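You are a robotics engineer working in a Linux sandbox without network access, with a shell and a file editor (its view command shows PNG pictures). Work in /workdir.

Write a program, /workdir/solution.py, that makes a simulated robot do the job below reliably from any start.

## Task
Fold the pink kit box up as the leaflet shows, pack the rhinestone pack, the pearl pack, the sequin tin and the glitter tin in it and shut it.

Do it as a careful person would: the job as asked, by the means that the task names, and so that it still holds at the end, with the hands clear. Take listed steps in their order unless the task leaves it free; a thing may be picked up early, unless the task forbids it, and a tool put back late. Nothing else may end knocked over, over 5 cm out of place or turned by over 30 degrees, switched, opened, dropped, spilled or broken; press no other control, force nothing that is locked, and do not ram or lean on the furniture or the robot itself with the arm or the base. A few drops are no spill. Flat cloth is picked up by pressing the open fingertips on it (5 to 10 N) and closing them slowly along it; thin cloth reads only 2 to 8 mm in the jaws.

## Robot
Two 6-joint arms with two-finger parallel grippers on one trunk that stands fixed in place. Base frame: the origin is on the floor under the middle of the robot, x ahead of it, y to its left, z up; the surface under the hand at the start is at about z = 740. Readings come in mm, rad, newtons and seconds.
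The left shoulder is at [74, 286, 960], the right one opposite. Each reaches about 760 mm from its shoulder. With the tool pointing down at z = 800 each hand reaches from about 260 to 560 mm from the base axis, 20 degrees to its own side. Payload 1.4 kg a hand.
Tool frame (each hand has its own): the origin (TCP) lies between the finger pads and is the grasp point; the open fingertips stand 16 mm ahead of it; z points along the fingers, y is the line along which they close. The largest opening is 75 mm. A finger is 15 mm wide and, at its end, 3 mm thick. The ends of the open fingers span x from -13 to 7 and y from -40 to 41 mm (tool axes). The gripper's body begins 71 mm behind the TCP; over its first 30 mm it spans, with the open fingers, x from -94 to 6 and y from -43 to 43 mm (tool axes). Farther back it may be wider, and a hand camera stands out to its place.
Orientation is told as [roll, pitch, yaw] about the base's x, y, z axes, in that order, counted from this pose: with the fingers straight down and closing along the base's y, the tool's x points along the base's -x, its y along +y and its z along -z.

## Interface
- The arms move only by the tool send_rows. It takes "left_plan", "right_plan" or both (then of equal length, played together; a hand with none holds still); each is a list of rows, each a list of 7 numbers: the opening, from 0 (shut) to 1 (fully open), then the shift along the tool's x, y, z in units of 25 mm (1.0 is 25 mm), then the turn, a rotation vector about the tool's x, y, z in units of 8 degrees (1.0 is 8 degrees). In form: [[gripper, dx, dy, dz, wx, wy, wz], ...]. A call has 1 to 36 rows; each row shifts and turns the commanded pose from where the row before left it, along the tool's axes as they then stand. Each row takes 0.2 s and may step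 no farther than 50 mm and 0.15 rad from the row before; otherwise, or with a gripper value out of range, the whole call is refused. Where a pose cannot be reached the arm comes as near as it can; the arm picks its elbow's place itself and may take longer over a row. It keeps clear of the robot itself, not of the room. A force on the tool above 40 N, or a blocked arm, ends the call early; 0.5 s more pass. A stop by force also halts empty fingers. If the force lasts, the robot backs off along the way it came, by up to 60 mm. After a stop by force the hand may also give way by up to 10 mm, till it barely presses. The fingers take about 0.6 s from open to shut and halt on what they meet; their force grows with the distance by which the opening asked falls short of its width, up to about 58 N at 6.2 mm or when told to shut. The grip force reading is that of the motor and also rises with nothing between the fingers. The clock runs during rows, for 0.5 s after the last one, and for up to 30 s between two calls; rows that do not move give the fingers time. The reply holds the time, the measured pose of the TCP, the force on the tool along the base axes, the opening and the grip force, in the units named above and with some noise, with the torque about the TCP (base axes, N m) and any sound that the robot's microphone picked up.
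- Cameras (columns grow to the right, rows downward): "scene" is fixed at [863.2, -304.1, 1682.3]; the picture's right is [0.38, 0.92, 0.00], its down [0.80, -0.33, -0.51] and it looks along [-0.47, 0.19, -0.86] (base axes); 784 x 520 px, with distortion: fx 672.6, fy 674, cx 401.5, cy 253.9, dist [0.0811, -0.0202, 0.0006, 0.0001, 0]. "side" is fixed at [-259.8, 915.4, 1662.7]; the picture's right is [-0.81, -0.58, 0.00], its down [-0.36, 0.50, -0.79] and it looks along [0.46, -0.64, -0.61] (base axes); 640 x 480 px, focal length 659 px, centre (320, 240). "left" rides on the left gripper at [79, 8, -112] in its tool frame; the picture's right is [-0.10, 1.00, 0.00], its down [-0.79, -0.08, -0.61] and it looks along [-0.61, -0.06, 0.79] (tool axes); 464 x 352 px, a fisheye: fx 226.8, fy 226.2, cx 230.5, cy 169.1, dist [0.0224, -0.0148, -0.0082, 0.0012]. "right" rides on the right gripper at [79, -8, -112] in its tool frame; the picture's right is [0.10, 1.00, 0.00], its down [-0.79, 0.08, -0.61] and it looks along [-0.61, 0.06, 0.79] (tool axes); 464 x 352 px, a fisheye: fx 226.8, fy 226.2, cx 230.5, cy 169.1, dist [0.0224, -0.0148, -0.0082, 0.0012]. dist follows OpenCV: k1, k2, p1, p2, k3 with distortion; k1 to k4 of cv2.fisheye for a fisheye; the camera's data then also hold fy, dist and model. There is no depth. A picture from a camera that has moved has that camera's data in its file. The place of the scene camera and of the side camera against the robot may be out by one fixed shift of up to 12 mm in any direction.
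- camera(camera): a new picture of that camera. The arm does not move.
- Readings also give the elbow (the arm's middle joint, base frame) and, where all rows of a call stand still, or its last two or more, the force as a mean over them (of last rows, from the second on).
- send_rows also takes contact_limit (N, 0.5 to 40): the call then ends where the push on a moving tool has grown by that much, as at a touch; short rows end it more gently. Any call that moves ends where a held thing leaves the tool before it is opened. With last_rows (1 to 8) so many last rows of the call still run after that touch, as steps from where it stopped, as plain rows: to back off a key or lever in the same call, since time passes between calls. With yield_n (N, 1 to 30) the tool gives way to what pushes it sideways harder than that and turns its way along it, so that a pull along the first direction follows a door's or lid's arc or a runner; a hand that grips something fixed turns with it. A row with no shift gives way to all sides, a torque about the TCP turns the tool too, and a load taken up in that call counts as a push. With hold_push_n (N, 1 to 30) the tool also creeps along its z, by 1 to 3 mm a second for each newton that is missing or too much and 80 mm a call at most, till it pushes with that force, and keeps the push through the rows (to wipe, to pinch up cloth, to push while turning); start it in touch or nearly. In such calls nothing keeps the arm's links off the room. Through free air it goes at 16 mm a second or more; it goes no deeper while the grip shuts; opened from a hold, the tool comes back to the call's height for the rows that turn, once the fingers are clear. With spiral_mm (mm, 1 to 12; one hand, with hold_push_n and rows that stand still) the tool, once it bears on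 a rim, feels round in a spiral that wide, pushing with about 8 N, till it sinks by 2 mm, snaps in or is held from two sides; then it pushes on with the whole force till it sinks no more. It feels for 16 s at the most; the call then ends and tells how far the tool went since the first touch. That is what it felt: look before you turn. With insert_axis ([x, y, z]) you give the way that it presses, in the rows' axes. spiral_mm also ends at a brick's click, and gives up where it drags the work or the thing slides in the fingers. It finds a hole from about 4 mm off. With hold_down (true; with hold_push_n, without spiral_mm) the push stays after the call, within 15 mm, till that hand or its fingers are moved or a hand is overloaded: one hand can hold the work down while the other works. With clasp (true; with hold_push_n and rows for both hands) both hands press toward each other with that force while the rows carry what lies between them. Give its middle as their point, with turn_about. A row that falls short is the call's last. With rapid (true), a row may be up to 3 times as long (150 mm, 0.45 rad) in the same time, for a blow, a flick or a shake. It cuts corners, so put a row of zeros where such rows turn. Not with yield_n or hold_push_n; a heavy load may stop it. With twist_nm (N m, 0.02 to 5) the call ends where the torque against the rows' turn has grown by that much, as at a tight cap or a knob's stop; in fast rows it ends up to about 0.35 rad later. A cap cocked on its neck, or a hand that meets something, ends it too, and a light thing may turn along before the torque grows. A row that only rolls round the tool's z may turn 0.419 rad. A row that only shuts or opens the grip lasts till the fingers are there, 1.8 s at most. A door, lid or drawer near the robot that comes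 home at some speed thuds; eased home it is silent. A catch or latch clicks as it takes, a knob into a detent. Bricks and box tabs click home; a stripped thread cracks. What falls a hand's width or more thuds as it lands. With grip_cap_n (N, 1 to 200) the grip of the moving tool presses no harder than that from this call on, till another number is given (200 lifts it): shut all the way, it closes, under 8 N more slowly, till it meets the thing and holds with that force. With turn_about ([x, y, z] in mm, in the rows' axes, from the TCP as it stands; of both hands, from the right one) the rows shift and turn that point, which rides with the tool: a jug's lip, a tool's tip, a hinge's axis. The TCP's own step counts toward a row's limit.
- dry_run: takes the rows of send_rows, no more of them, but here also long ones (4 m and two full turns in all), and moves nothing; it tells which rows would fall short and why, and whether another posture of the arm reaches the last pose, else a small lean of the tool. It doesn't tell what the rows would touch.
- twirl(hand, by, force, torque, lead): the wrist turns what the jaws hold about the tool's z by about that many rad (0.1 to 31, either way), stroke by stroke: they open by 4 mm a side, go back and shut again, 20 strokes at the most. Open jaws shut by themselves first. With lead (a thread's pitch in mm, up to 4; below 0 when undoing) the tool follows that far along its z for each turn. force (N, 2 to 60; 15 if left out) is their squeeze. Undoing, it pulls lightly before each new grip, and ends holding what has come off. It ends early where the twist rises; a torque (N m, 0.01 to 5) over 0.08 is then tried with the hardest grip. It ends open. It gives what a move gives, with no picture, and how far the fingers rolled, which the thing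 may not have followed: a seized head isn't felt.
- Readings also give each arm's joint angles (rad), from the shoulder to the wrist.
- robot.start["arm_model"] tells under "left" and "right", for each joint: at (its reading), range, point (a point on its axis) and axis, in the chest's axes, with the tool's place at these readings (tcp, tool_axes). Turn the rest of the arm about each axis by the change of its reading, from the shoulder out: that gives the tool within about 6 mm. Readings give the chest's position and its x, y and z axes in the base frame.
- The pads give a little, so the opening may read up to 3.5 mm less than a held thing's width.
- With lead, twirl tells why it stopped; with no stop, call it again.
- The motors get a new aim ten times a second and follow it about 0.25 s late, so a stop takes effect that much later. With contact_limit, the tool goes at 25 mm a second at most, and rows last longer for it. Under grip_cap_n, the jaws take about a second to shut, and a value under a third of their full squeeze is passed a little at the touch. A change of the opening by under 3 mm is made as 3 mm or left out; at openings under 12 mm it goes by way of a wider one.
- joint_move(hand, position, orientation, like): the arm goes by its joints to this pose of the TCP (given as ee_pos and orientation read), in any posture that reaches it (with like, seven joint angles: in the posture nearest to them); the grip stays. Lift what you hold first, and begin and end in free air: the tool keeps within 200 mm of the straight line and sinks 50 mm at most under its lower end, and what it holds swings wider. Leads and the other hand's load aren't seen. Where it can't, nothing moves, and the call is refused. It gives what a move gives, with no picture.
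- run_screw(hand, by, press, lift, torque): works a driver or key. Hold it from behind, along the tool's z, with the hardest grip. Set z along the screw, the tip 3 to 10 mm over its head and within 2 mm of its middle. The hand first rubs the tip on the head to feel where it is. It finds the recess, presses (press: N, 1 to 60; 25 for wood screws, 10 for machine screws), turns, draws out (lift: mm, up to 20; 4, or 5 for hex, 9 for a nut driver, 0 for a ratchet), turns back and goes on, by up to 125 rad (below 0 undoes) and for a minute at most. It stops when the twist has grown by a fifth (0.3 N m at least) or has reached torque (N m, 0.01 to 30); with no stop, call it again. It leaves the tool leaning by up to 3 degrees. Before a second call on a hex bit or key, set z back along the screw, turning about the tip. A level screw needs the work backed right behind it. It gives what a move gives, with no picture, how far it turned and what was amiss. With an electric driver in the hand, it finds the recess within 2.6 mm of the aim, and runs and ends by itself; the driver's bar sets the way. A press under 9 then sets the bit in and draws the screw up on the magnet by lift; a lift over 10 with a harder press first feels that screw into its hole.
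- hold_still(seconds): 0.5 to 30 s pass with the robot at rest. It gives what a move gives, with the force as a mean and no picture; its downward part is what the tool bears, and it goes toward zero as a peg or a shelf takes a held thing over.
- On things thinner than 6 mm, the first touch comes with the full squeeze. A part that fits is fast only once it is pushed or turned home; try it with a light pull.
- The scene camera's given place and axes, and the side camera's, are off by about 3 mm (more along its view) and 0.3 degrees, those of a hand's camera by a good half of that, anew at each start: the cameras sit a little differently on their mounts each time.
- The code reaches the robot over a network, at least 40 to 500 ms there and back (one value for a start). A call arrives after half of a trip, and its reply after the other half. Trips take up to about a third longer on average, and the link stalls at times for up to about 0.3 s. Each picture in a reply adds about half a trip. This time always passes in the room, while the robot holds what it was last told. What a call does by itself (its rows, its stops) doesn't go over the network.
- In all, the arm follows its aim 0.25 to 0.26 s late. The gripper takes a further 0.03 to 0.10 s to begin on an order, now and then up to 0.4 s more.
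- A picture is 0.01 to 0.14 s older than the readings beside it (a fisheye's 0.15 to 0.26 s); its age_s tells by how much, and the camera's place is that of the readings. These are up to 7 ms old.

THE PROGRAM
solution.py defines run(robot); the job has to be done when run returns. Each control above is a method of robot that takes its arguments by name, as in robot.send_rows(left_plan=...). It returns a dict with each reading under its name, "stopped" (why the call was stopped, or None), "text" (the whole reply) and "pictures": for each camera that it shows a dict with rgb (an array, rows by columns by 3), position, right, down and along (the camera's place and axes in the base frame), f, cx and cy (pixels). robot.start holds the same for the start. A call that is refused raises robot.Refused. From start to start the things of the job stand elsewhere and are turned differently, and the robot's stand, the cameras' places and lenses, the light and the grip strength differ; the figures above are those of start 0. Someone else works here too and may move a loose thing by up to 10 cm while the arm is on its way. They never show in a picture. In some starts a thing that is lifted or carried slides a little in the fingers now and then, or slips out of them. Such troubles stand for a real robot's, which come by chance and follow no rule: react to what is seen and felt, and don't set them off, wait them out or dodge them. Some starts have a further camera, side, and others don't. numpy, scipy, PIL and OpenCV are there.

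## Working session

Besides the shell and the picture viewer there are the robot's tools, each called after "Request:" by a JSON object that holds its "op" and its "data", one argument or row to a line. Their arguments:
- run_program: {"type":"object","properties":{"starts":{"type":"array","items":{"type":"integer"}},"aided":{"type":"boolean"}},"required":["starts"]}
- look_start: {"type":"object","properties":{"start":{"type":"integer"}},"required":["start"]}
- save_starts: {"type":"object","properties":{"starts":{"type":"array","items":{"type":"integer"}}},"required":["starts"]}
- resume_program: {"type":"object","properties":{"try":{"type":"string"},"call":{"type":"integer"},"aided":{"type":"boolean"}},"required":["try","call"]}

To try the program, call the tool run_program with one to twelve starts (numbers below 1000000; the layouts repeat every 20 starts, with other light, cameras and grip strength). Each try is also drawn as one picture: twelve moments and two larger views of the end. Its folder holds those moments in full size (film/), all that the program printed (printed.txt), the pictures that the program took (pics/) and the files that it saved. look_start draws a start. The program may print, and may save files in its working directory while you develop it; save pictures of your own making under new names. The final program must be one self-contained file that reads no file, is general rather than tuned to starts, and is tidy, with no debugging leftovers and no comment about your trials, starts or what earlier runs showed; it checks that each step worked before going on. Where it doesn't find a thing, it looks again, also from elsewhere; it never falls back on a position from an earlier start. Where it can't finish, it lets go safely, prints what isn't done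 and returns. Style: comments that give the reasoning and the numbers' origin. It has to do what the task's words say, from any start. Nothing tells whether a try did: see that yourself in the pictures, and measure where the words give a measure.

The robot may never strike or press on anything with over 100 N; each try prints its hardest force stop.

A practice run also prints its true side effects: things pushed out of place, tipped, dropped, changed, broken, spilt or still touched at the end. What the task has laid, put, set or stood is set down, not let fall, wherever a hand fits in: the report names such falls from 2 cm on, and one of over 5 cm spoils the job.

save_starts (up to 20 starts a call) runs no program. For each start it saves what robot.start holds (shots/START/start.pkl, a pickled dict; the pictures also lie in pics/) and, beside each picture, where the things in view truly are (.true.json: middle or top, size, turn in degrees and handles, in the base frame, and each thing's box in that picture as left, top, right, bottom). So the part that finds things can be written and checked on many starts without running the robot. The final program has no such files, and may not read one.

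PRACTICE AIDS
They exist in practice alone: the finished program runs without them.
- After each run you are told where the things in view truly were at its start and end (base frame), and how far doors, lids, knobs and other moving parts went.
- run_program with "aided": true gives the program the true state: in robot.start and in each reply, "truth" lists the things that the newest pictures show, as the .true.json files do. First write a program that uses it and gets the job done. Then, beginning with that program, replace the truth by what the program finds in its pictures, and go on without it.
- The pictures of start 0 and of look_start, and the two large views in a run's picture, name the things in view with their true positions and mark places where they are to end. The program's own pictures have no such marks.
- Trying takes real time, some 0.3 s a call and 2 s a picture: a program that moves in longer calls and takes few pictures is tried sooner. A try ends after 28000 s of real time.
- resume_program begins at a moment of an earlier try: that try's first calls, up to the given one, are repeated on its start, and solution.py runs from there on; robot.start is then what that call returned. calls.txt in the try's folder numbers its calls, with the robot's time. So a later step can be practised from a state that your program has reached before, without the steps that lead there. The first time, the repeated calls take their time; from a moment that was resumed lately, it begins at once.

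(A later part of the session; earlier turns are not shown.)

```bash
cd /workdir && cat src/00_head.py src/01_geo.py src/02_arm.py src/03_cam.py src/04_box.py
```

```text
"""Folds the pink kit box, packs the two packs and the two tins in it and shuts it.

The program keeps a model of the box (its place and the angle of every crease) and fits it to the
pictures after every step. The flat blank also serves as the target on which the cameras and both
arms are calibrated. Folded card springs back, so flaps are bent well past their place and held
there; only the lid's flap is left springy, since its push on the front wall keeps the lid shut.
Lengths are in mm, forces in N, and angles in degrees unless they belong to joints.
"""
import collections
import contextlib
import itertools
import math

import cv2
import numpy as np
from scipy.optimize import least_squares
from scipy.spatial.transform import Rotation

# ---------------------------------------------------------------- geometry

X, Y, Z = np.eye(3)
DOWN = np.diag([-1.0, 1.0, -1.0])  # the tool's axes at orientation [0, 0, 0]


class Failed(Exception):
    """A step cannot be done, or did not work."""


class Stopped(Failed):
    """The robot ended a move early."""


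class Slipped(Stopped):
    """The robot ended a move because what was between the fingers has left them."""


def unit(v):
    v = np.asarray(v, float)
    return v / np.linalg.norm(v, axis=-1, keepdims=True)


def expm(w):
    return Rotation.from_rotvec(w).as_matrix()


def rotvec(R):
    return Rotation.from_matrix(R).as_rotvec()


def spin(axis, angle):
    """Rotation(s) about the x, y or z axis (0, 1, 2), in rad."""
    angle = np.asarray(angle, float)
    R = np.zeros(angle.shape + (3, 3))
    i, j = (axis + 1) % 3, (axis + 2) % 3
    R[..., axis, axis] = 1
    R[..., i, i] = R[..., j, j] = np.cos(angle)
    R[..., j, i] = np.sin(angle)
    R[..., i, j] = -R[..., j, i]
    return R


def rot(axis, degrees):
    return expm(np.multiply.outer(np.radians(degrees), unit(axis)))


def pose(R, p):
    R, p = np.asarray(R, float), np.asarray(p, float)
    T = np.zeros(np.broadcast_shapes(R.shape[:-2], p.shape[:-1]) + (4, 4))
    T[..., :3, :3], T[..., :3, 3], T[..., 3, 3] = R, p, 1
    return T


def shift(p):
    return pose(np.eye(3), p)


def twist(x):
    return pose(expm(x[3:]), x[:3])


def inv(T):
    R = np.swapaxes(T[..., :3, :3], -1, -2)
    return pose(R, -(R @ T[..., :3, 3:])[..., 0])


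def app(T, p):
    """Point(s) p moved by the pose(s) T."""
    p = np.asarray(p, float)
    if p.ndim == 1:
        return T[..., :3, :3] @ p + T[..., :3, 3]
    return p @ np.swapaxes(T[..., :3, :3], -1, -2) + T[..., None, :3, 3]


def square(M):
    """The rotation nearest to a matrix of rounded axes."""
    U, _, V = np.linalg.svd(M)
    return U @ V


def between(A, B, t):
    """Pose(s) at the fraction(s) t of the straight way from A to B."""
    turn = np.multiply.outer(t, rotvec(A[:3, :3].T @ B[:3, :3]))
    return pose(A[:3, :3] @ expm(turn), A[:3, 3] + np.multiply.outer(t, B[:3, 3] - A[:3, 3]))


def gap(A, B):
    """Distance (mm) and angle (rad) between two poses."""
    return np.linalg.norm(A[:3, 3] - B[:3, 3]), np.linalg.norm(rotvec(A[:3, :3].T @ B[:3, :3]))


def heading(v):
    return math.degrees(math.atan2(v[1], v[0]))


def wrap(degrees):
    return (degrees + 180) % 360 - 180


def polar(radius, degrees):
    return radius * np.array([math.cos(math.radians(degrees)), math.sin(math.radians(degrees))])


def grid(*axes):
    """All combinations of these values, one flat array for each axis."""
    return [g.ravel() for g in np.meshgrid(*axes, indexing="ij")]


def lean(x_heading, toward=0, by=0):
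    """Tool axes: x points to x_heading, then the fingers are leaned so that they point toward that heading."""
    x_heading, toward, by = np.radians(np.broadcast_arrays(x_heading, toward, by))
    return spin(2, toward) @ spin(1, -by) @ spin(2, x_heading - toward + math.pi) @ DOWN


def hinged(F, degrees):
    """The motion that folds about the crease F by this angle."""
    return F @ pose(spin(1, -math.radians(degrees)), np.zeros(3)) @ inv(F)


def rolled(T, v, degrees):
    """The motion that tips a box about the line across it at this v, on the underside of its card."""
    line = T @ shift([0, v, -1.5])
    return line @ pose(rot(X, degrees), np.zeros(3)) @ inv(line)


def short(value, wanted):
    return np.maximum(wanted - value, 0)


def apart(middles, radii, other_middles, other_radii):
    """The least distance between two sets of balls."""
    squares = ((middles ** 2).sum(-1)[..., :, None] + (other_middles ** 2).sum(-1)[..., None, :]
               - 2 * middles @ np.swapaxes(other_middles, -1, -2))
    return (np.sqrt(np.maximum(squares, 0)) - radii[:, None] - other_radii).min((-1, -2))


# ---------------------------------------------------------------- the arms

JOINTS = [0, 1, 3, 4, 5, 6]  # the third of the seven readings is a dummy
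AXES = (2, 1, 1, 1, 0, 2)  # yaw, three pitches, swing, roll
STIFFNESS = np.array([80, 80, 80, 10, 10, 10])  # N m per rad of the joints' servos
LAG = np.array([4, 15, 11, 10, 8, 7]) / 1000  # rad by which friction holds each joint back
TIP = np.array([-2.5, 0, 16])  # the middle of the fingertips' ends, in tool axes

# The readings come from the motors, so the true hand lies elsewhere. What explains that, with the
# spread expected of each part: joint zeros, joint scales, sag (rad per m of lever), backlash,
# the place of the arm's foot and that of the tool.
ERROR_SPREAD = np.r_[[0.03, 0.03, 0.03, 0.07, 0.05, 0.05], [0.008] * 6, [0.01, 0.02, 0.02, 0.08, 0.08, 0.08],
                     [0.0015] * 6, [25.0] * 3, [0.012] * 3, [1.5] * 3, [0.006] * 3]
ERROR_MEAN = np.r_[[0, 0.01, 0.01, 0.04, 0, 0], [0] * 12, [-0.0027, -0.001, -0.001, -0.0015, -0.0005, -0.0005],
                   [20, 0, 0], [0] * 9]

# Balls that cover an arm: link (upper arm, forearm, two wrist links), place on the link, radius.
ARM_BALLS = np.array([
    [1, 130, 0, 0, 35], [1, 200, 0, 0, 35], [1, 264, 0, 0, 45], [2, 40, 0, 40, 40], [2, 90, 0, 38, 32],
    [2, 140, 0, 22, 35], [2, 195, 0, 12, 32], [2, 255, 0, -2, 49], [3, 39, 0, -26, 28], [3, 70, 0, -79, 34],
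    [3, 19, 0, -79, 31], [4, 0, 0, 0, 33], [4, 0, 0, -32, 32]], float)
# Balls that cover the hand, in tool axes: place, radius, and how the ball moves with the jaws.
HAND_BALLS = np.array(
    [[-42, 0, -108, 32, 0], [84, 0, -116, 14, 0], [55, 0, -122, 8, 0], [25, 0, -128, 8, 0]]
    + [[x, s * y, z, r, s * jaw] for s in (1, -1) for x, y, z, r, jaw in [
        (-78, 27, -86, 17, 0), (-44, 27, -86, 17, 0), (-10, 27, -86, 17, 0),
        (-6, 14, -58, 14, 1), (-32, 13, -58, 14, 1), (-58, 11, -60, 13, 1), (-84, 9, -62, 11, 1),
        (-4, 9, -34, 10, 1), (-22, 8, -32, 10, 1), (-40, 7, -40, 9, 1),
        (0, 5, -14, 6, 1), (-12, 5, -14, 6, 1), (-24, 5, -17, 6, 1), (1, 3, 0, 4, 1), (-13, 3, -1, 4, 1)]], float)


class Arm:
    """One arm: its kinematics, its errors as far as they are known, and what it was last told."""

    def __init__(self, start, hand):
        self.hand, self.side = hand, 1 if hand == "left" else -1
        self.take_model(start["arm_model"][hand], pose(square(np.array(start["chest axes"]).T), start["chest position"]))
        self.set_errors(np.zeros(len(ERROR_MEAN)))
        self.grip = 75.0
        self.touch = TIP  # where on the tool it pushes
        self.way = np.zeros(6)  # the way each joint last turned
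        self.shots = []
        self.read(start)
        self.rebase()
        self.mount = inv(self.command) @ Cam(start["pictures"][hand]).T

    def take_model(self, model, chest):
        """Brings the given joints into the form: yaw, three pitches in one plane, swing, roll."""
        points = app(chest, np.array(model["point"])[JOINTS])
        axes = unit(np.array(model["axis"])[JOINTS] @ chest[:3, :3].T)
        tool = chest @ pose(square(np.array(model["tool_axes"]).T), model["tcp"])
        self.q0, self.limits = np.array(model["at"])[JOINTS], np.array(model["range"])[JOINTS]
        out = np.cross(axes[1], Z)
        out *= np.sign(out @ (points[3] - points[0]))
        self.foot = points[0] * [1, 1, 0]
        plane = pose(spin(2, math.atan2(out[1], out[0])), self.foot)
        p, a, tool = app(inv(plane), points), axes @ plane[:3, :3], inv(plane) @ tool
        forward = a[4] * np.sign(a[4] @ (p[4] - p[3]))
        wrist = p[4] + forward * (forward @ (p[5] - p[4]))  # where the last two axes cross
        pitch = [math.atan2(-v[2], v[0]) for v in (p[2] - p[1], p[3] - p[2], forward)]
        hand = spin(1, -pitch[2]) @ tool[:3, :3] @ DOWN
        self.t0 = np.array([math.atan2(out[1], out[0]), pitch[0], pitch[1] - pitch[0], pitch[2] - pitch[1],
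                            math.atan2(-hand[1, 2], hand[2, 2]), math.atan2(-hand[0, 1], hand[0, 0])])
        self.sign = np.sign([a[0, 2], a[1, 1], a[2, 1], a[3, 1], a[4] @ forward, -a[5] @ tool[:3, 2]])
        self.steps = np.array([self.foot, p[1] * [1, 0, 1], X * np.linalg.norm(p[2] - p[1]), X * np.linalg.norm(p[3] - p[2]),
                               spin(1, -pitch[2]) @ (wrist - p[3]) * [1, 0, 1], np.zeros(3)])
        self.tool = np.eye(4)
        self.tool = inv(self.links(self.q0)[5]) @ plane @ tool

    def set_errors(self, e):
        self.errors = e
        self.backlash = e[18:24]
        self.foot_error = shift(self.foot + 900 * Z) @ twist(e[24:30]) @ shift(-self.foot - 900 * Z)
        self.tool_error = twist(e[30:36])

    def read(self, reply):
        self.motors = np.array(reply[self.hand + "_joint angles"])[JOINTS]
        self.width = reply[self.hand + "_width"]
        self.squeeze = reply[self.hand + "_grasp_force"]

    def rebase(self):
        """After a stop the robot takes the measured pose as its command."""
        self.sent = self.q, np.zeros(3), self.width if self.grip else 0.0
        self.command = self.nominal(self.motors)
        self.cancel()

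    def cancel(self):
        """Forgets the rows that were queued but not sent."""
        self.queue = []
        self.q_goal, self.push, self.grip = self.sent

    @property
    def q(self):
        return self.motors + self.backlash * self.way

    @property
    def pose(self):
        return self.fk(self.q)

    @property
    def goal(self):
        return self.fk(self.q_goal)

    def links(self, q):
        t = self.t0 + self.sign * (np.asarray(q) - self.q0)
        frames, T = [], np.eye(4)
        for i, axis in enumerate(AXES):
            T = T @ pose(spin(axis, t[..., i]), self.steps[i])
            frames.append(T)
        return frames

    def nominal(self, q):
        """The tool's pose as the robot reckons it."""
        return self.links(q)[5] @ self.tool

    def levers(self, q):
        """Lever (m) of the hand's weight about each joint."""
        frames = self.links(q)
        weight = app(frames[5] @ self.tool, [-35, 0, -110])
        return self.sign * np.stack([(np.cross(weight - T[..., :3, 3], -Z) * T[..., :3, axis]).sum(-1)
                                     for T, axis in zip(frames, AXES)], -1) / 1000

    def bend(self, q):
        e = self.errors
        return e[:6] + e[6:12] * (q - self.q0) + e[12:18] * self.levers(q)

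    def true_links(self, q):
        return [self.foot_error @ T for T in self.links(q + self.bend(q))]

    def fk(self, q):
        """The tool's true pose."""
        return self.true_links(q)[5] @ self.tool @ self.tool_error

    def ik(self, G):
        """Joint angles for true pose(s), and how far (rad) they stay from the joints' ends."""
        F = inv(self.foot_error) @ G @ inv(self.tool @ self.tool_error)
        w = F[..., :3, 3] - self.foot
        yaw = np.arctan2(w[..., 1], w[..., 0])
        R = spin(2, -yaw) @ F[..., :3, :3]
        pitch = np.arctan2(R[..., 0, 2], R[..., 2, 2])
        swing = np.arcsin(np.clip(-R[..., 1, 2], -1, 1))
        roll = np.arctan2(R[..., 1, 0], R[..., 1, 1])
        offset = spin(1, pitch) @ self.steps[4] + self.steps[1]
        out, down = np.hypot(w[..., 0], w[..., 1]) - offset[..., 0], offset[..., 2] - w[..., 2]
        l1, l2 = self.steps[2, 0], self.steps[3, 0]
        stretch = (out ** 2 + down ** 2 - l1 ** 2 - l2 ** 2) / (2 * l1 * l2)
        elbow = np.arccos(np.clip(stretch, -1, 1))
        shoulder = np.arctan2(down, out) - np.arctan2(l2 * np.sin(elbow), l1 + l2 * np.cos(elbow))
        t = np.stack([yaw, shoulder, elbow, pitch - shoulder - elbow, swing, roll], -1)
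        true = self.q0 + self.sign * (t - self.t0)
        q = true - self.bend(true - self.bend(true))
        spare = np.minimum(q - self.limits[:, 0], self.limits[:, 1] - q).min(-1)
        return q, np.minimum(spare, 3 * (0.97 - stretch))  # a straight elbow counts as an end

    def balls(self, q, width, nominal=False):
        """Middles and radii of the balls that cover arm and hand."""
        frames = self.links(q) if nominal else self.true_links(q)
        arm = [app(frames[int(b[0])], b[1:4])[..., None, :] for b in ARM_BALLS]
        hand = HAND_BALLS[:, :3] + np.outer(HAND_BALLS[:, 4] * width / 2, Y)
        return np.concatenate(arm + [app(frames[5] @ self.tool, hand)], -2), np.r_[ARM_BALLS[:, 4], HAND_BALLS[:, 3]]

    def line(self, A, B, step):
        """Joint angles, one set a row, along the straight line between two poses."""
        distance, angle = gap(A, B)
        n = max(1, math.ceil(distance / step - 0.05), math.ceil(angle / min(0.1, step / 100)))
        q, spare = self.ik(between(A, B, np.arange(1, n + 1) / n))
        if spare.min() < 0.035:
            raise Failed(f"the {self.hand} arm does not reach {B[:3, 3].round()}")
        return list(q)

    def swing(self, q0, q1, step=40):
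        """Joint angles, one set a row, straight in the joints."""
        distance, angle = gap(self.fk(q0), self.fk(q1))
        n = max(1, math.ceil(1.2 * distance / step), math.ceil(angle / 0.09), math.ceil(np.abs(q1 - q0).max() / 0.1))
        return list(np.linspace(q0, q1, n + 1)[1:])

    def add(self, path, push=None, grip=None):
        """Queues these joint angles. The push (N) and the opening (mm) change evenly on the way."""
        start = np.r_[self.push, self.grip]
        self.push = self.push if push is None else np.asarray(push, float)
        self.grip = self.grip if grip is None else grip
        for q, rest in zip(path, np.linspace(start, np.r_[self.push, self.grip], len(path) + 1)[1:]):
            self.queue.append((q, rest[:3], rest[3]))
        self.q_goal = self.queue[-1][0]
        return self

    def to(self, G=None, step=30, push=None, grip=None, rows=1):
        """Queues a straight move, in rows that change the push by 3 N at most."""
        A = self.goal
        G = A if G is None else G
        rows = max(rows, 0 if push is None else math.ceil(np.linalg.norm(push - self.push) / 3))
        path = self.line(A, G, step)
        if len(path) < rows:
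            path = list(self.ik(between(A, G, np.arange(1, rows + 1) / rows))[0])
        return self.add(path, push, grip)

    def give(self, q, push):
        """How far the soft joints are bent by pushing with this force at the fingertip."""
        frames = self.true_links(q)
        tip = app(frames[5] @ self.tool, self.touch)
        torques = [(np.cross(tip - T[..., :3, 3], push) * T[..., :3, axis]).sum(-1) for T, axis in zip(frames, AXES)]
        return self.sign * np.stack(torques, -1) / 1000 / STIFFNESS

    def lead(self, q, push):
        """How far the commanded pose has to run ahead of the hand to make this push."""
        return np.linalg.norm((self.nominal(q + self.give(q, push)) - self.nominal(q))[..., :3, 3], axis=-1)

    def lag(self):
        """By how much the fingertips have stayed behind their goal."""
        return app(self.pose, TIP) - app(self.goal, TIP)

    def rows(self, count):
        """The next rows of the queue. Each joint is told more by what friction, backlash and the push take."""
        rows, steps, self.queue = [], self.queue[:count], self.queue[count:]
        for q, push, grip in steps + steps[-1:] * (count - len(steps)):
            self.way = np.clip(self.way + (q - self.sent[0]) / 0.002, -1, 1)
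            self.sent = q, push, grip
            T = self.nominal(np.clip(q + (LAG - self.backlash) * self.way + self.give(q, push),
                                     self.limits[:, 0] + 0.02, self.limits[:, 1] - 0.02))
            distance, angle = gap(self.command, T)
            T = between(self.command, T, min(1, 49 / max(distance, 1e-6), 0.147 / max(angle, 1e-6)))
            step, self.command = inv(self.command) @ T, T
            rows.append([float(v) for v in np.r_[np.clip(grip / 75, 0, 1), step[:3, 3] / 25,
                                                 np.degrees(rotvec(step[:3, :3])) / 8]])
        return rows

    def calibrate(self):
        """Fits the errors to the shots: tool poses seen by the hand camera, each with its weight matrix."""
        motors, ways, seen, weights = (np.array(x) for x in zip(*self.shots))
        unseen, at_start = inv(seen), self.nominal(self.q0)[:3, 3]

        def misfit(x):
            self.set_errors(ERROR_MEAN + x * ERROR_SPREAD)
            T = self.fk(np.vstack([motors + self.backlash * ways, self.q0]))
            D = unseen @ T[:-1]
            e = weights @ np.concatenate([D[:, :3, 3], rotvec(D[:, :3, :3])], 1)[..., None]
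            # In the start posture the fingertips are only some millimetres from their reading.
            return np.r_[e.ravel(), (T[-1, :3, 3] - at_start) / 7, x]

        fit = least_squares(misfit, (self.errors - ERROR_MEAN) / ERROR_SPREAD, loss="soft_l1", f_scale=2.5)
        left_over = np.linalg.norm(misfit(fit.x)[:6 * len(seen)].reshape(-1, 6), axis=1)
        if len(seen) > 4 and left_over.max() > 15:  # that picture was misread
            del self.shots[left_over.argmax()]
            self.calibrate()


# ---------------------------------------------------------------- cameras

class Cam:
    """One picture with its lens. T is the camera's pose (right, down, along), at first as given."""

    def __init__(self, picture):
        self.rgb = picture["rgb"]
        self.f = np.array([picture["f"], picture.get("fy", picture["f"])])
        self.c = np.array([picture["cx"], picture["cy"]])
        self.fisheye = picture.get("model") == "fisheye"
        self.dist = np.array(picture.get("dist", np.zeros(5)), float)
        axes = np.column_stack([picture["right"], picture["down"], picture["along"]])
        self.T = pose(square(axes), picture["position"])

    def project(self, points, T=None):
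        p = app(inv(self.T if T is None else T), np.atleast_2d(points))
        k = self.dist
        if self.fisheye:
            r = np.hypot(p[..., 0], p[..., 1]) + 1e-9
            t = np.arctan2(r, p[..., 2])
            t2 = np.minimum(t * t, 2.0)
            scale = t * (1 + t2 * (k[0] + t2 * (k[1] + t2 * (k[2] + t2 * k[3])))) / r
            return p[..., :2] * scale[..., None] * self.f + self.c
        depth = np.maximum(p[..., 2], 1.0)
        x, y = p[..., 0] / depth, p[..., 1] / depth
        r2 = np.minimum(x * x + y * y, 1.5)
        scale = 1 + r2 * (k[0] + r2 * (k[1] + r2 * k[4]))
        return np.stack([x * scale + 2 * k[2] * x * y + k[3] * (r2 + 2 * x * x),
                         y * scale + k[2] * (r2 + 2 * y * y) + 2 * k[3] * x * y], -1) * self.f + self.c

    def rays(self, pixels):
        """Unit directions, in the camera's axes, of these pixels."""
        n, k = (np.atleast_2d(pixels) - self.c) / self.f, self.dist
        if self.fisheye:
            r = t = np.linalg.norm(n, axis=1) + 1e-9
            for _ in range(8):
                t2 = np.minimum(t * t, 2.0)
                t = r / (1 + t2 * (k[0] + t2 * (k[1] + t2 * (k[2] + t2 * k[3]))))
            return np.column_stack([n * (np.sin(t) / r)[:, None], np.cos(t)])
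        n = cv2.undistortPoints(n[:, None], np.eye(3), k)[:, 0]
        return unit(np.column_stack([n, np.ones(len(n))]))

    def on_plane(self, pixels, z):
        d = self.rays(pixels) @ self.T[:3, :3].T
        return self.T[:3, 3] + d * ((z - self.T[2, 3]) / d[:, 2])[:, None]


# ---------------------------------------------------------------- the box

# The flat blank, in mm from the middle of its base and of the card's 3 mm: u across, v toward the lid.
# Each panel: the panel it hangs on, a point on the crease, the heading away from the crease, its outline.
def mirrored(half):
    return half + [(-u, v) for u, v in half[::-1]]


PANELS = {
    "base": (None, (0, 0), 0, mirrored([(81.5, -86.5), (81.5, 86.5)])),
    "front wall": ("base", (0, -86.5), -90, mirrored([(80.5, -139.5), (80.5, -86.5)])),
    "wall top": ("front wall", (0, -139.5), -90, mirrored([(79.7, -146.5), (79.7, -139.5)])),
    "inner wall": ("wall top", (0, -146.5), -90, mirrored(
        [(26, -197), (29, -200), (61, -200), (64, -197), (76, -197), (79.5, -146.5)])),
    "back wall": ("base", (0, 86.5), 90, mirrored([(80.5, 86.5), (80.5, 139.5)])),
    "lid": ("back wall", (0, 139.5), 90, mirrored([(76.5, 139.5), (76.5, 303)])),
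    "lid flap": ("lid", (0, 303), 90, mirrored([(73, 303), (59.3, 349.3)])),
}
for _name, _s in (("left", -1), ("right", 1)):
    for _part, (_parent, _at, _out, _shape) in {
        " side": ("base", (81.5, 0), 90 - 90 * _s, [(81.5, -83), (134.4, -83), (134.4, 84.5), (81.5, 84.5)]),
        " front ear": (_name + " side", (108, -83), -90, [(84.5, -142.7), (122.3, -142.7), (132.7, -122.7), (132.7, -83), (84.5, -83)]),
        " back ear": (_name + " side", (108, 84.5), 90, [(84.5, 84.5), (132.7, 84.5), (132.7, 124.7), (122.3, 144.3), (84.5, 144.3)]),
        " lid wing": ("lid", (75.5, 225), 90 - 90 * _s, [(75.5, 146), (87.7, 150), (96.3, 156.7), (110, 175), (121, 196.7),
                                                         (121, 281.3), (75.5, 298.6)]),
    }.items():
        PANELS[_name + _part] = (_parent, (_s * _at[0], _at[1]), _out, [(_s * u, v) for u, v in _shape][::_s])
CREASES = {name: pose(rot(Z, out), (*at, 0)) for name, (_, at, out, _) in PANELS.items()}


def carried(name):
    """This panel and all that hang on it."""
    return [name] + [n for child in PANELS if PANELS[child][0] == name for n in carried(child)]


class Box:
    """The box as it is believed to be: the pose of its base and the angle of each crease."""

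    def __init__(self, T, angles=None):
        self.T = T
        self.angles = dict.fromkeys(PANELS, 0.0) | (angles or {})

    def folded(self, angles):
        return Box(self.T, self.angles | angles)

    def frames(self):
        """For each panel, the pose that takes its place on the flat blank to its place in the room."""
        frames = {None: self.T}
        for name, (parent, *_) in PANELS.items():
            fold = pose(spin(1, -math.radians(self.angles[name])), np.zeros(3))
            frames[name] = frames[parent] @ CREASES[name] @ fold @ inv(CREASES[name])
        del frames[None]
        return frames

    def crease(self, name):
        """A frame on the crease: x toward the panel where it lies unfolded, z the way that it folds."""
        return self.frames()[PANELS[name][0]] @ CREASES[name]

    def outlines(self):
        """The corners of each panel."""
        return {name: app(T, np.pad(PANELS[name][3], ((0, 0), (0, 1)))) for name, T in self.frames().items()}

    def room(self, middles, radii, but=()):
        """How far these balls stay from the card."""
        least = np.full(middles.shape[:-2], np.inf)
        for name, T in self.frames().items():
            if name not in but:
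                p, outline = app(inv(T), middles), np.array(PANELS[name][3])
                beside = np.maximum(np.maximum(outline.min(0) - p[..., :2], p[..., :2] - outline.max(0)), 0)
                least = np.minimum(least, (np.sqrt((beside ** 2).sum(-1) + p[..., 2] ** 2) - radii - 1.5).min(-1))
        return least
```

```bash
cd /workdir && cat src/05_see.py src/06_find.py
```

```text
# ---------------------------------------------------------------- seeing the box

NAMES = list(PANELS)
PLAN_CORNER = np.array([-150, -220])
PLAN = np.full((590, 300), -1, np.int16)  # which panel lies at each square millimetre of the blank
for _i, _name in enumerate(NAMES):
    cv2.fillPoly(PLAN, [np.int32((np.array(PANELS[_name][3]) - PLAN_CORNER) * 16)], _i, shift=4)


def panel_at(p):
    i = np.clip(np.rint(p[..., :2] - PLAN_CORNER), 0, [299, 589]).astype(int)
    return PLAN[i[..., 1], i[..., 0]]


def edge_points(step=6):
    """Points along the panels' outlines: panel, place, outward normal, and the crease they lie on (-1: a cut)."""
    found = []
    for i, (name, (parent, _, _, outline)) in enumerate(PANELS.items()):
        for a, b in zip(np.array(outline), np.roll(outline, -1, 0)):
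            length = np.linalg.norm(b - a)
            normal = unit([b[1] - a[1], a[0] - b[0], 0])
            for t in np.linspace(3, length - 3, max(1, round(length / step))) if length > 9 else []:
                p = np.r_[a + (b - a) * t / length, 0]
                j = int(panel_at(p + 1.6 * normal))
                crease = -1 if j < 0 or j == i else i if NAMES[j] == parent else j if PANELS[NAMES[j]][0] == name else -1
                found.append((i, p, normal, crease))
    return [np.array(x) for x in zip(*found)]


EDGE_PANEL, EDGE_AT, EDGE_NORMAL, EDGE_CREASE = edge_points()


def is_card(rgb):
    """Pink in the shade, up to white where the picture is overexposed."""
    r, g, b = np.moveaxis(rgb, -1, 0)
    return (r > 1.12 * g + 6) & (b > 0.72 * g) & (r > 50) | (r > 200) & (r > g - 12)


class View(Cam):
    """A picture made ready for finding edges. The balls are the parts of the robot that may hide things."""

    def __init__(self, picture, balls):
        super().__init__(picture)
        self.balls = balls
        self.given = self.T  # its pose before any fit
        self.doubt = (7.0, 0.006)  # about that pose: mm and rad
        self.smooth = cv2.GaussianBlur(self.rgb.astype("f4"), (0, 0), 0.7)

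    def colours(self, pixels):
        p = np.ascontiguousarray(pixels, "f4")
        return cv2.remap(self.smooth, p.reshape(len(p), -1, 2), None, cv2.INTER_LINEAR).reshape(p.shape[:-1] + (3,))

    def sees(self, points, frames=(), own=None):
        """Which points are in the picture and hidden neither by the robot nor by other panels."""
        eye, p = self.T[:3, 3], self.project(points)
        reach = np.linalg.norm(points - eye, axis=1)
        rays = (points - eye) / reach[:, None]
        seen = (p > 6).all(1) & (p < np.array(self.rgb.shape[1::-1]) - 7).all(1) & (rays @ self.T[:3, 2] > 0.5)
        middles, radii = self.balls[0] - eye, self.balls[1]
        along = rays @ middles.T
        hit = ((middles ** 2).sum(1) - along ** 2 < (radii + 0.008 * along) ** 2) & (along > radii + 15) & (along < reach[:, None])
        seen &= ~hit.any(1)
        for i, T in enumerate(frames):
            start, way = app(inv(T), eye), rays @ T[:3, :3]
            for face in (-1.5, 1.5):
                t = (face - start[2]) / np.where(np.abs(way[:, 2]) < 1e-6, 1e-6, way[:, 2])
                seen &= ~((t > 0) & (t < reach - 5) & (own != i) & (panel_at(start + way * t[:, None]) == i))
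        return seen

    def edges(self, box, only=NAMES):
        """The box's edges as this picture should show them: the rim of each panel's near face."""
        frames = np.array(list(box.frames().values()))
        fold = np.array([box.angles[n] for n in NAMES])[EDGE_CREASE] * (EDGE_CREASE >= 0)
        k = np.flatnonzero(((EDGE_CREASE < 0) | (fold > 25)) & np.isin(EDGE_PANEL, [NAMES.index(n) for n in only]))
        T, normal = frames[EDGE_PANEL[k]], EDGE_NORMAL[k]
        eye = unit(app(inv(T), self.T[:3, 3]) - EDGE_AT[k])
        up = np.sign(eye[:, 2])
        # Inside a fold the two faces meet short of the crease.
        at = EDGE_AT[k] + np.outer(1.5 * up, Z) - normal * (1.5 * np.tan(np.radians(np.minimum(fold[k], 120)) / 2) * (up > 0))[:, None]
        cut = (EDGE_CREASE[k] < 0) & ((eye * normal).sum(1) > 0)  # the card's thickness shows
        offsets = np.stack([0 * normal, np.cross(Z, normal), normal, np.outer(-3 * up * cut, Z)], 1)
        points = app(T, at[:, None] + offsets)
        keep = self.sees(points[:, 0], frames, EDGE_PANEL[k]) & (np.abs(eye[:, 2]) > 0.1)
        p = self.project(points[keep].reshape(-1, 3)).reshape(-1, 4, 2)
        across = unit((p[:, 1] - p[:, 0])[:, ::-1] * [1, -1] + 1e-9)
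        across *= np.sign(((p[:, 2] - p[:, 0]) * across).sum(1))[:, None]
        return dict(panel=EDGE_PANEL[k][keep], at=at[keep], point=points[keep, 0], pixel=p[:, 0], across=across,
                    band=((p[:, 3] - p[:, 0]) * across).sum(1), crease=EDGE_CREASE[k][keep] >= 0)

    def contrast(self, edges, steps):
        """How well each edge fits when shifted across itself by these steps (pixels): 0 to 1."""
        along = edges["across"][:, None, ::-1] * [1, -1]

        def colour(offset):
            p = edges["pixel"][:, None] + (steps + offset)[..., None] * edges["across"][:, None]
            return (self.colours(p - 1.5 * along) + self.colours(p) + self.colours(p + 1.5 * along)) / 3

        def change(offset):
            return np.linalg.norm(np.log((colour(offset - 0.9) + 15) / (colour(offset + 0.9) + 15)), axis=-1)

        zero = np.zeros((len(along), 1))
        strength = np.maximum((change(zero) + change(edges["band"][:, None])) / 2 - 0.02, 0)
        return strength / (strength + 0.2) * is_card(colour(zero - 2.0))

    def support(self, box, only):
        """The summed contrast along the box's edges, less what any line through the picture would get."""
        edges = self.edges(box, only)
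        return (self.contrast(edges, np.array([-0.8, 0, 0.8])).max(1) - 0.15).sum() if len(edges["at"]) else 0.0


def fit_box(box, views, free, doubt, ranges, only=NAMES):
    """Fits the box's place, the free creases and the views' poses to the edges of these panels.

    The edges are sought within the ranges (pixels), one after the other. Returns the box and the share
    of its edges that were found."""
    spread = np.r_[doubt, doubt, doubt / 150, [4.0] * len(free), np.repeat([view.doubt for view in views], 3)]
    n = 3 + len(free)

    def unpack(x):
        x = x * spread
        angles = {name: box.angles[name] + d for name, d in zip(free, x[3:n])}
        return (Box(box.T @ pose(spin(2, x[2]), [x[0], x[1], 0]), box.angles | angles),
                [view.given @ twist(d) for view, d in zip(views, x[n:].reshape(-1, 6))])

    def misfit(x):
        moved, eyes = unpack(x)
        frames = np.array(list(moved.frames().values()))
        pixels = [view.project(app(frames[e["panel"]], e["at"][:, None])[:, 0], eye) for view, eye, e in zip(views, eyes, found)]
        return np.concatenate([((p - e["pixel"]) * e["across"]).sum(1) for p, e in zip(pixels, found)])

    x = np.zeros(len(spread))
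    for reach in ranges:
        moved, eyes = unpack(x)
        found, weights = [], []
        for view, eye in zip(views, eyes):
            view.T = eye
            # The fixed cameras stand far off, so the same shift is fewer pixels in them.
            e, steps = view.edges(moved, only), np.arange(-reach - 0.5, reach + 0.6, 0.5) * (1 if view.fisheye else 0.7)
            if len(e["at"]):
                c = view.contrast(e, steps)
                i, k = np.argmax((c * (1 - 0.4 * (steps / steps[-1]) ** 2))[:, 1:-1], 1) + 1, np.arange(len(c))
                before, best, after = c[k, i - 1], c[k, i], c[k, i + 1]
                fine = np.clip(0.5 * (before - after) / np.minimum(before - 2 * best + after, -1e-4), -1, 1)
                e["pixel"] = e["pixel"] + (steps[i] + fine * (steps[1] - steps[0]))[:, None] * e["across"]
                weights.append(np.clip((best - 0.1) / 0.3, 0, 1) * np.where(e["crease"], 0.3, 1))
            found.append(e)
        if sum(w.sum() for w in weights) < 15:
            return box, 0.0
        weights, r = np.concatenate(weights), misfit(x)
        J = np.column_stack([(misfit(x + d) - r) / 0.01 for d in 0.01 * np.eye(len(x))])
        dx = np.zeros(len(x))
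        for scale in np.geomspace(reach, max(0.7, reach / 4), 6):
            # Neighbouring points err alike, so each counts as if it were good to only 2.5 px.
            w = weights / (1 + ((r + J @ dx) / scale) ** 2) ** 2 / 2.5 ** 2
            dx = -np.linalg.solve(J.T @ (w[:, None] * J) + np.eye(len(x)), J.T @ (w * r) + x)
        x = x + dx
    moved, eyes = unpack(x)
    for view, eye in zip(views, eyes):
        view.T = eye
    cuts = ~np.concatenate([e["crease"] for e in found])
    return moved, ((np.abs(misfit(x)) < 1.3) & (weights > 0.3))[cuts].sum() / max(cuts.sum(), 30)


def best_choice(box, views, choices):
    """The box folded in that one of these ways which the views support best."""
    panels = {n for name in choices[0] for n in carried(name)}
    return max((box.folded(choice) for choice in choices), key=lambda b: sum(view.support(b, panels) for view in views))


def any_angle(name, least=0, most=124):
    return [{name: angle} for angle in np.arange(least, most + 1, 2.0)]


def pose_weight(view, box, mount):
    """The matrix that turns an error in the tool's pose into the rms shift of the edges, in fifths of a pixel."""
    e = view.edges(box)
    J = np.column_stack([((view.project(e["point"], view.T @ inv(mount) @ twist(d) @ mount) - e["pixel"]) * e["across"]).sum(1) / d.max()
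                         for d in np.diag([0.1] * 3 + [0.001] * 3)])
    return np.linalg.cholesky(J.T @ J / len(J) + 1e-9 * np.eye(6)).T / 0.2


# ---------------------------------------------------------------- finding things

LEVEL = 750.5  # the middle of the card where it lies on the board: table 740, board 9, half of 3
BOARD = np.array([170, 440])  # half the board's sides


def hue_saturation_value(rgb):
    return np.moveaxis(cv2.cvtColor(rgb.astype("f4") / 255, cv2.COLOR_RGB2HSV), -1, 0)


def is_board(rgb):
    hue, saturation, _ = hue_saturation_value(rgb)
    return (np.abs(hue - 180) < 26) & (saturation > 0.15)


def search(views, outlines, evidence, around, reach, yaws, cell=4):
    """The level pose near a point at which these outlines best cover the evidence, with none round them."""
    rim = 6  # cells
    k = math.ceil((max(np.linalg.norm(p, axis=1).max() for p in outlines) * 1.2) / cell) + rim
    m = math.ceil(reach / cell)
    y, x = grid(*[cell * np.arange(-k - m, k + m + 1)] * 2)
    around = np.r_[around[:2], LEVEL]
    points, side = around + np.column_stack([x, y, 0 * x]), 2 * (k + m) + 1
    maps = [(evidence(view.colours(view.project(points).reshape(side, side, 2)))
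             * view.sees(points).reshape(side, side)).astype("f4") for view in views]
    best = -np.inf, None
    for yaw in yaws:
        score = 0
        for view, found in zip(views, maps):
            eye, shape = view.T[:3, 3] - around, np.zeros((2 * k + 1,) * 2, "f4")
            for p in (outline @ rot(Z, yaw).T for outline in outlines):
                p = eye + (p - eye) * (eye[2] / np.maximum(eye[2] - p[:, 2:], 20))  # as it shows on the plane
                cv2.fillPoly(shape, [np.int32((p[:, :2] / cell + k) * 16)], 1.0, shift=4)
            ring = cv2.dilate(shape, np.ones((2 * rim + 1,) * 2)) - shape
            score = score + cv2.matchTemplate(found, shape / shape.sum() - ring / ring.sum(), cv2.TM_CCORR)
        if score.max() > best[0]:
            j, i = np.unravel_index(score.argmax(), score.shape)
            best = score.max(), pose(rot(Z, yaw), around + cell * np.array([i - m, j - m, 0]))
    return best[1]


def search_box(views, box, reach, turn):
    """The box, folded as it is believed to be, moved to where the views show card of that shape."""
    outlines = list(Box(np.eye(4), box.angles).outlines().values())
    yaws = heading(box.T[:3, 0]) + np.arange(-turn, turn + 1, 3)
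    return Box(search(views, outlines, lambda rgb: is_card(rgb) - 1.0 * is_board(rgb), box.T[:3, 3], reach, yaws), box.angles)


def search_board(views, box):
    """The pose of the board under the blank, with its axes running like the blank's."""
    outline = np.array([[-1, -1, 0], [1, -1, 0], [1, 1, 0], [-1, 1, 0]]) * np.r_[BOARD, 0]
    T = box.T
    for reach, turns, cell in ((200, np.arange(-30, 31, 2), 6), (12, np.arange(-2, 2.1, 0.5), 2.5)):
        T = search(views, [outline], lambda rgb: 2.0 * is_board(rgb) + is_card(rgb) - 1, T[:3, 3], reach,
                   heading(T[:3, 0]) + turns, cell)
    return T


def inside(board, points):
    """How far these points lie inside the board's edge."""
    return (BOARD - np.abs(app(inv(board), points)[..., :2])).min(-1)


class Thing:
    """A pack or a tin, 18 mm high. T is the pose of its middle where it was last seen."""

    WAYS = np.array([polar(1, angle) for angle in range(0, 360, 15)])

    def __init__(self, name, half, hues, least_saturation):
        self.name, self.half, self.hues, self.least_saturation = name, np.array(half), hues, least_saturation
        self.round = half[0] == half[1]
        rim = self.half * (self.WAYS if self.round else self.WAYS / np.abs(self.WAYS).max(1, keepdims=True))
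        self.corners = np.array([[x, y, z] for x, y in rim for z in (-9, 9)])
        self.T = self.in_box = None  # in_box: its pose in the box's frame, once it is packed

    def place(self, box):
        return self.T if self.in_box is None else box.T @ self.in_box

    def room(self, box, middles, radii):
        """How far these balls stay from it."""
        p = np.abs(app(inv(self.place(box)), middles))
        beside = (np.hypot(p[..., 0], p[..., 1]) - self.half[0] if self.round
                  else np.linalg.norm(np.maximum(p[..., :2] - self.half, 0), axis=-1))
        return (np.hypot(np.maximum(beside, 0), np.maximum(p[..., 2] - 9, 0)) - radii).min(-1)

    def patch(self, view, board):
        """The best patch of its colour and about its size, on or near the board: merit, outline and place."""
        hue, saturation, value = hue_saturation_value(view.smooth)
        teal = hue[is_board(view.smooth)]
        # Green and blue lie next to the board's teal, which shifts with the light.
        other = np.abs(hue - (np.median(teal) if len(teal) > 3000 else 180)) > 19
        mask = (hue > self.hues[0]) & (hue < self.hues[1]) & other & (saturation > self.least_saturation) & (value > 0.08)
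        mask = cv2.morphologyEx(np.uint8(mask), cv2.MORPH_OPEN, np.ones((3, 3)))
        mask = cv2.morphologyEx(mask, cv2.MORPH_CLOSE, np.ones((5, 5)))  # across the print
        patches = []
        for contour in cv2.findContours(mask, cv2.RETR_EXTERNAL, cv2.CHAIN_APPROX_NONE)[0]:
            area, outline = cv2.contourArea(contour), contour[:, 0].astype(float)
            if area > 60:
                middle = view.on_plane(outline.mean(0), LEVEL + 7.5)[0]
                u, v, _ = app(inv(board), middle)
                share = area / cv2.contourArea(cv2.convexHull(view.project(middle + self.corners).astype("f4")))
                # The table ends just short of the board on the robot's side, and the floor there is brown.
                if 0.3 < share < 1.5 and -185 < u < BOARD[0] + 120 and abs(v) < BOARD[1] + 200:
                    patches.append((area * min(share, 1 / share) * area / cv2.contourArea(cv2.convexHull(contour)), outline, middle))
        return max(patches, key=lambda patch: patch[0], default=None)

    def find(self, views, board, box):
        """Fits its pose to its outline in these views. Returns whether any of them shows it."""
        sights = [(view, *patch) for view in views if (patch := self.patch(view, board))]
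        if not sights:
            return False
        middle = max(sights, key=lambda sight: sight[1])[3]
        sights = [(view, (outline @ self.WAYS.T).max(0)) for view, _, outline, at in sights if np.linalg.norm(at - middle) < 45]
        # It lies flat on the box's floor, the board or the table, or else it leans on the board's edge.
        in_box, depth = (np.abs(app(inv(box.T), middle)[:2]) < 80).all(), inside(board, middle)
        middle[2] = LEVEL + (10.5 if in_box else 7.5 if depth > 10 else -1.5 if depth < -45 else 4)
        spread = np.array([4, 0.15, 0.15]) if -45 <= depth <= 10 else np.array([0.5, 0.01, 0.01])

        def placed(x):
            return pose(expm([x[4], x[5], 0]) @ spin(2, x[2]), middle + x[[0, 1, 3]])

        def misfit(x, shown):
            corners = app(placed(x), self.corners)
            reaches = [(view.project(corners) @ self.WAYS.T).max(0) - reach for view, reach in sights]
            return np.r_[np.concatenate(reaches) * shown / 2, x[3:] / spread]

        def solve(x, shown):
            return least_squares(misfit, x, args=(shown,), loss="soft_l1", f_scale=0.7, x_scale=np.r_[5, 5, 0.2, spread], max_nfev=25)

        yaws = [0] if self.round else np.radians([0, 45, 90, 135])
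        x = min((solve([0, 0, yaw, 0, 0, 0], 1) for yaw in yaws), key=lambda fit: fit.cost).x
        corners, frames = app(placed(x), self.corners), list(box.frames().values())
        shown = [view.sees(corners, frames)[(view.project(corners) @ self.WAYS.T).argmax(0)] for view, _ in sights]
        self.T = placed(solve(x, 0.1 + 0.9 * np.concatenate(shown)).x)
        return True


def kit():
    return [Thing("rhinestone pack", (21, 30), (248, 322), 0.3),  # purple
            Thing("pearl pack", (21, 30), (85, 165), 0.25),  # green
            Thing("sequin tin", (22.5, 22.5), (200, 245), 0.42),  # blue
            Thing("glitter tin", (22.5, 22.5), (24, 64), 0.5)]  # gold
```

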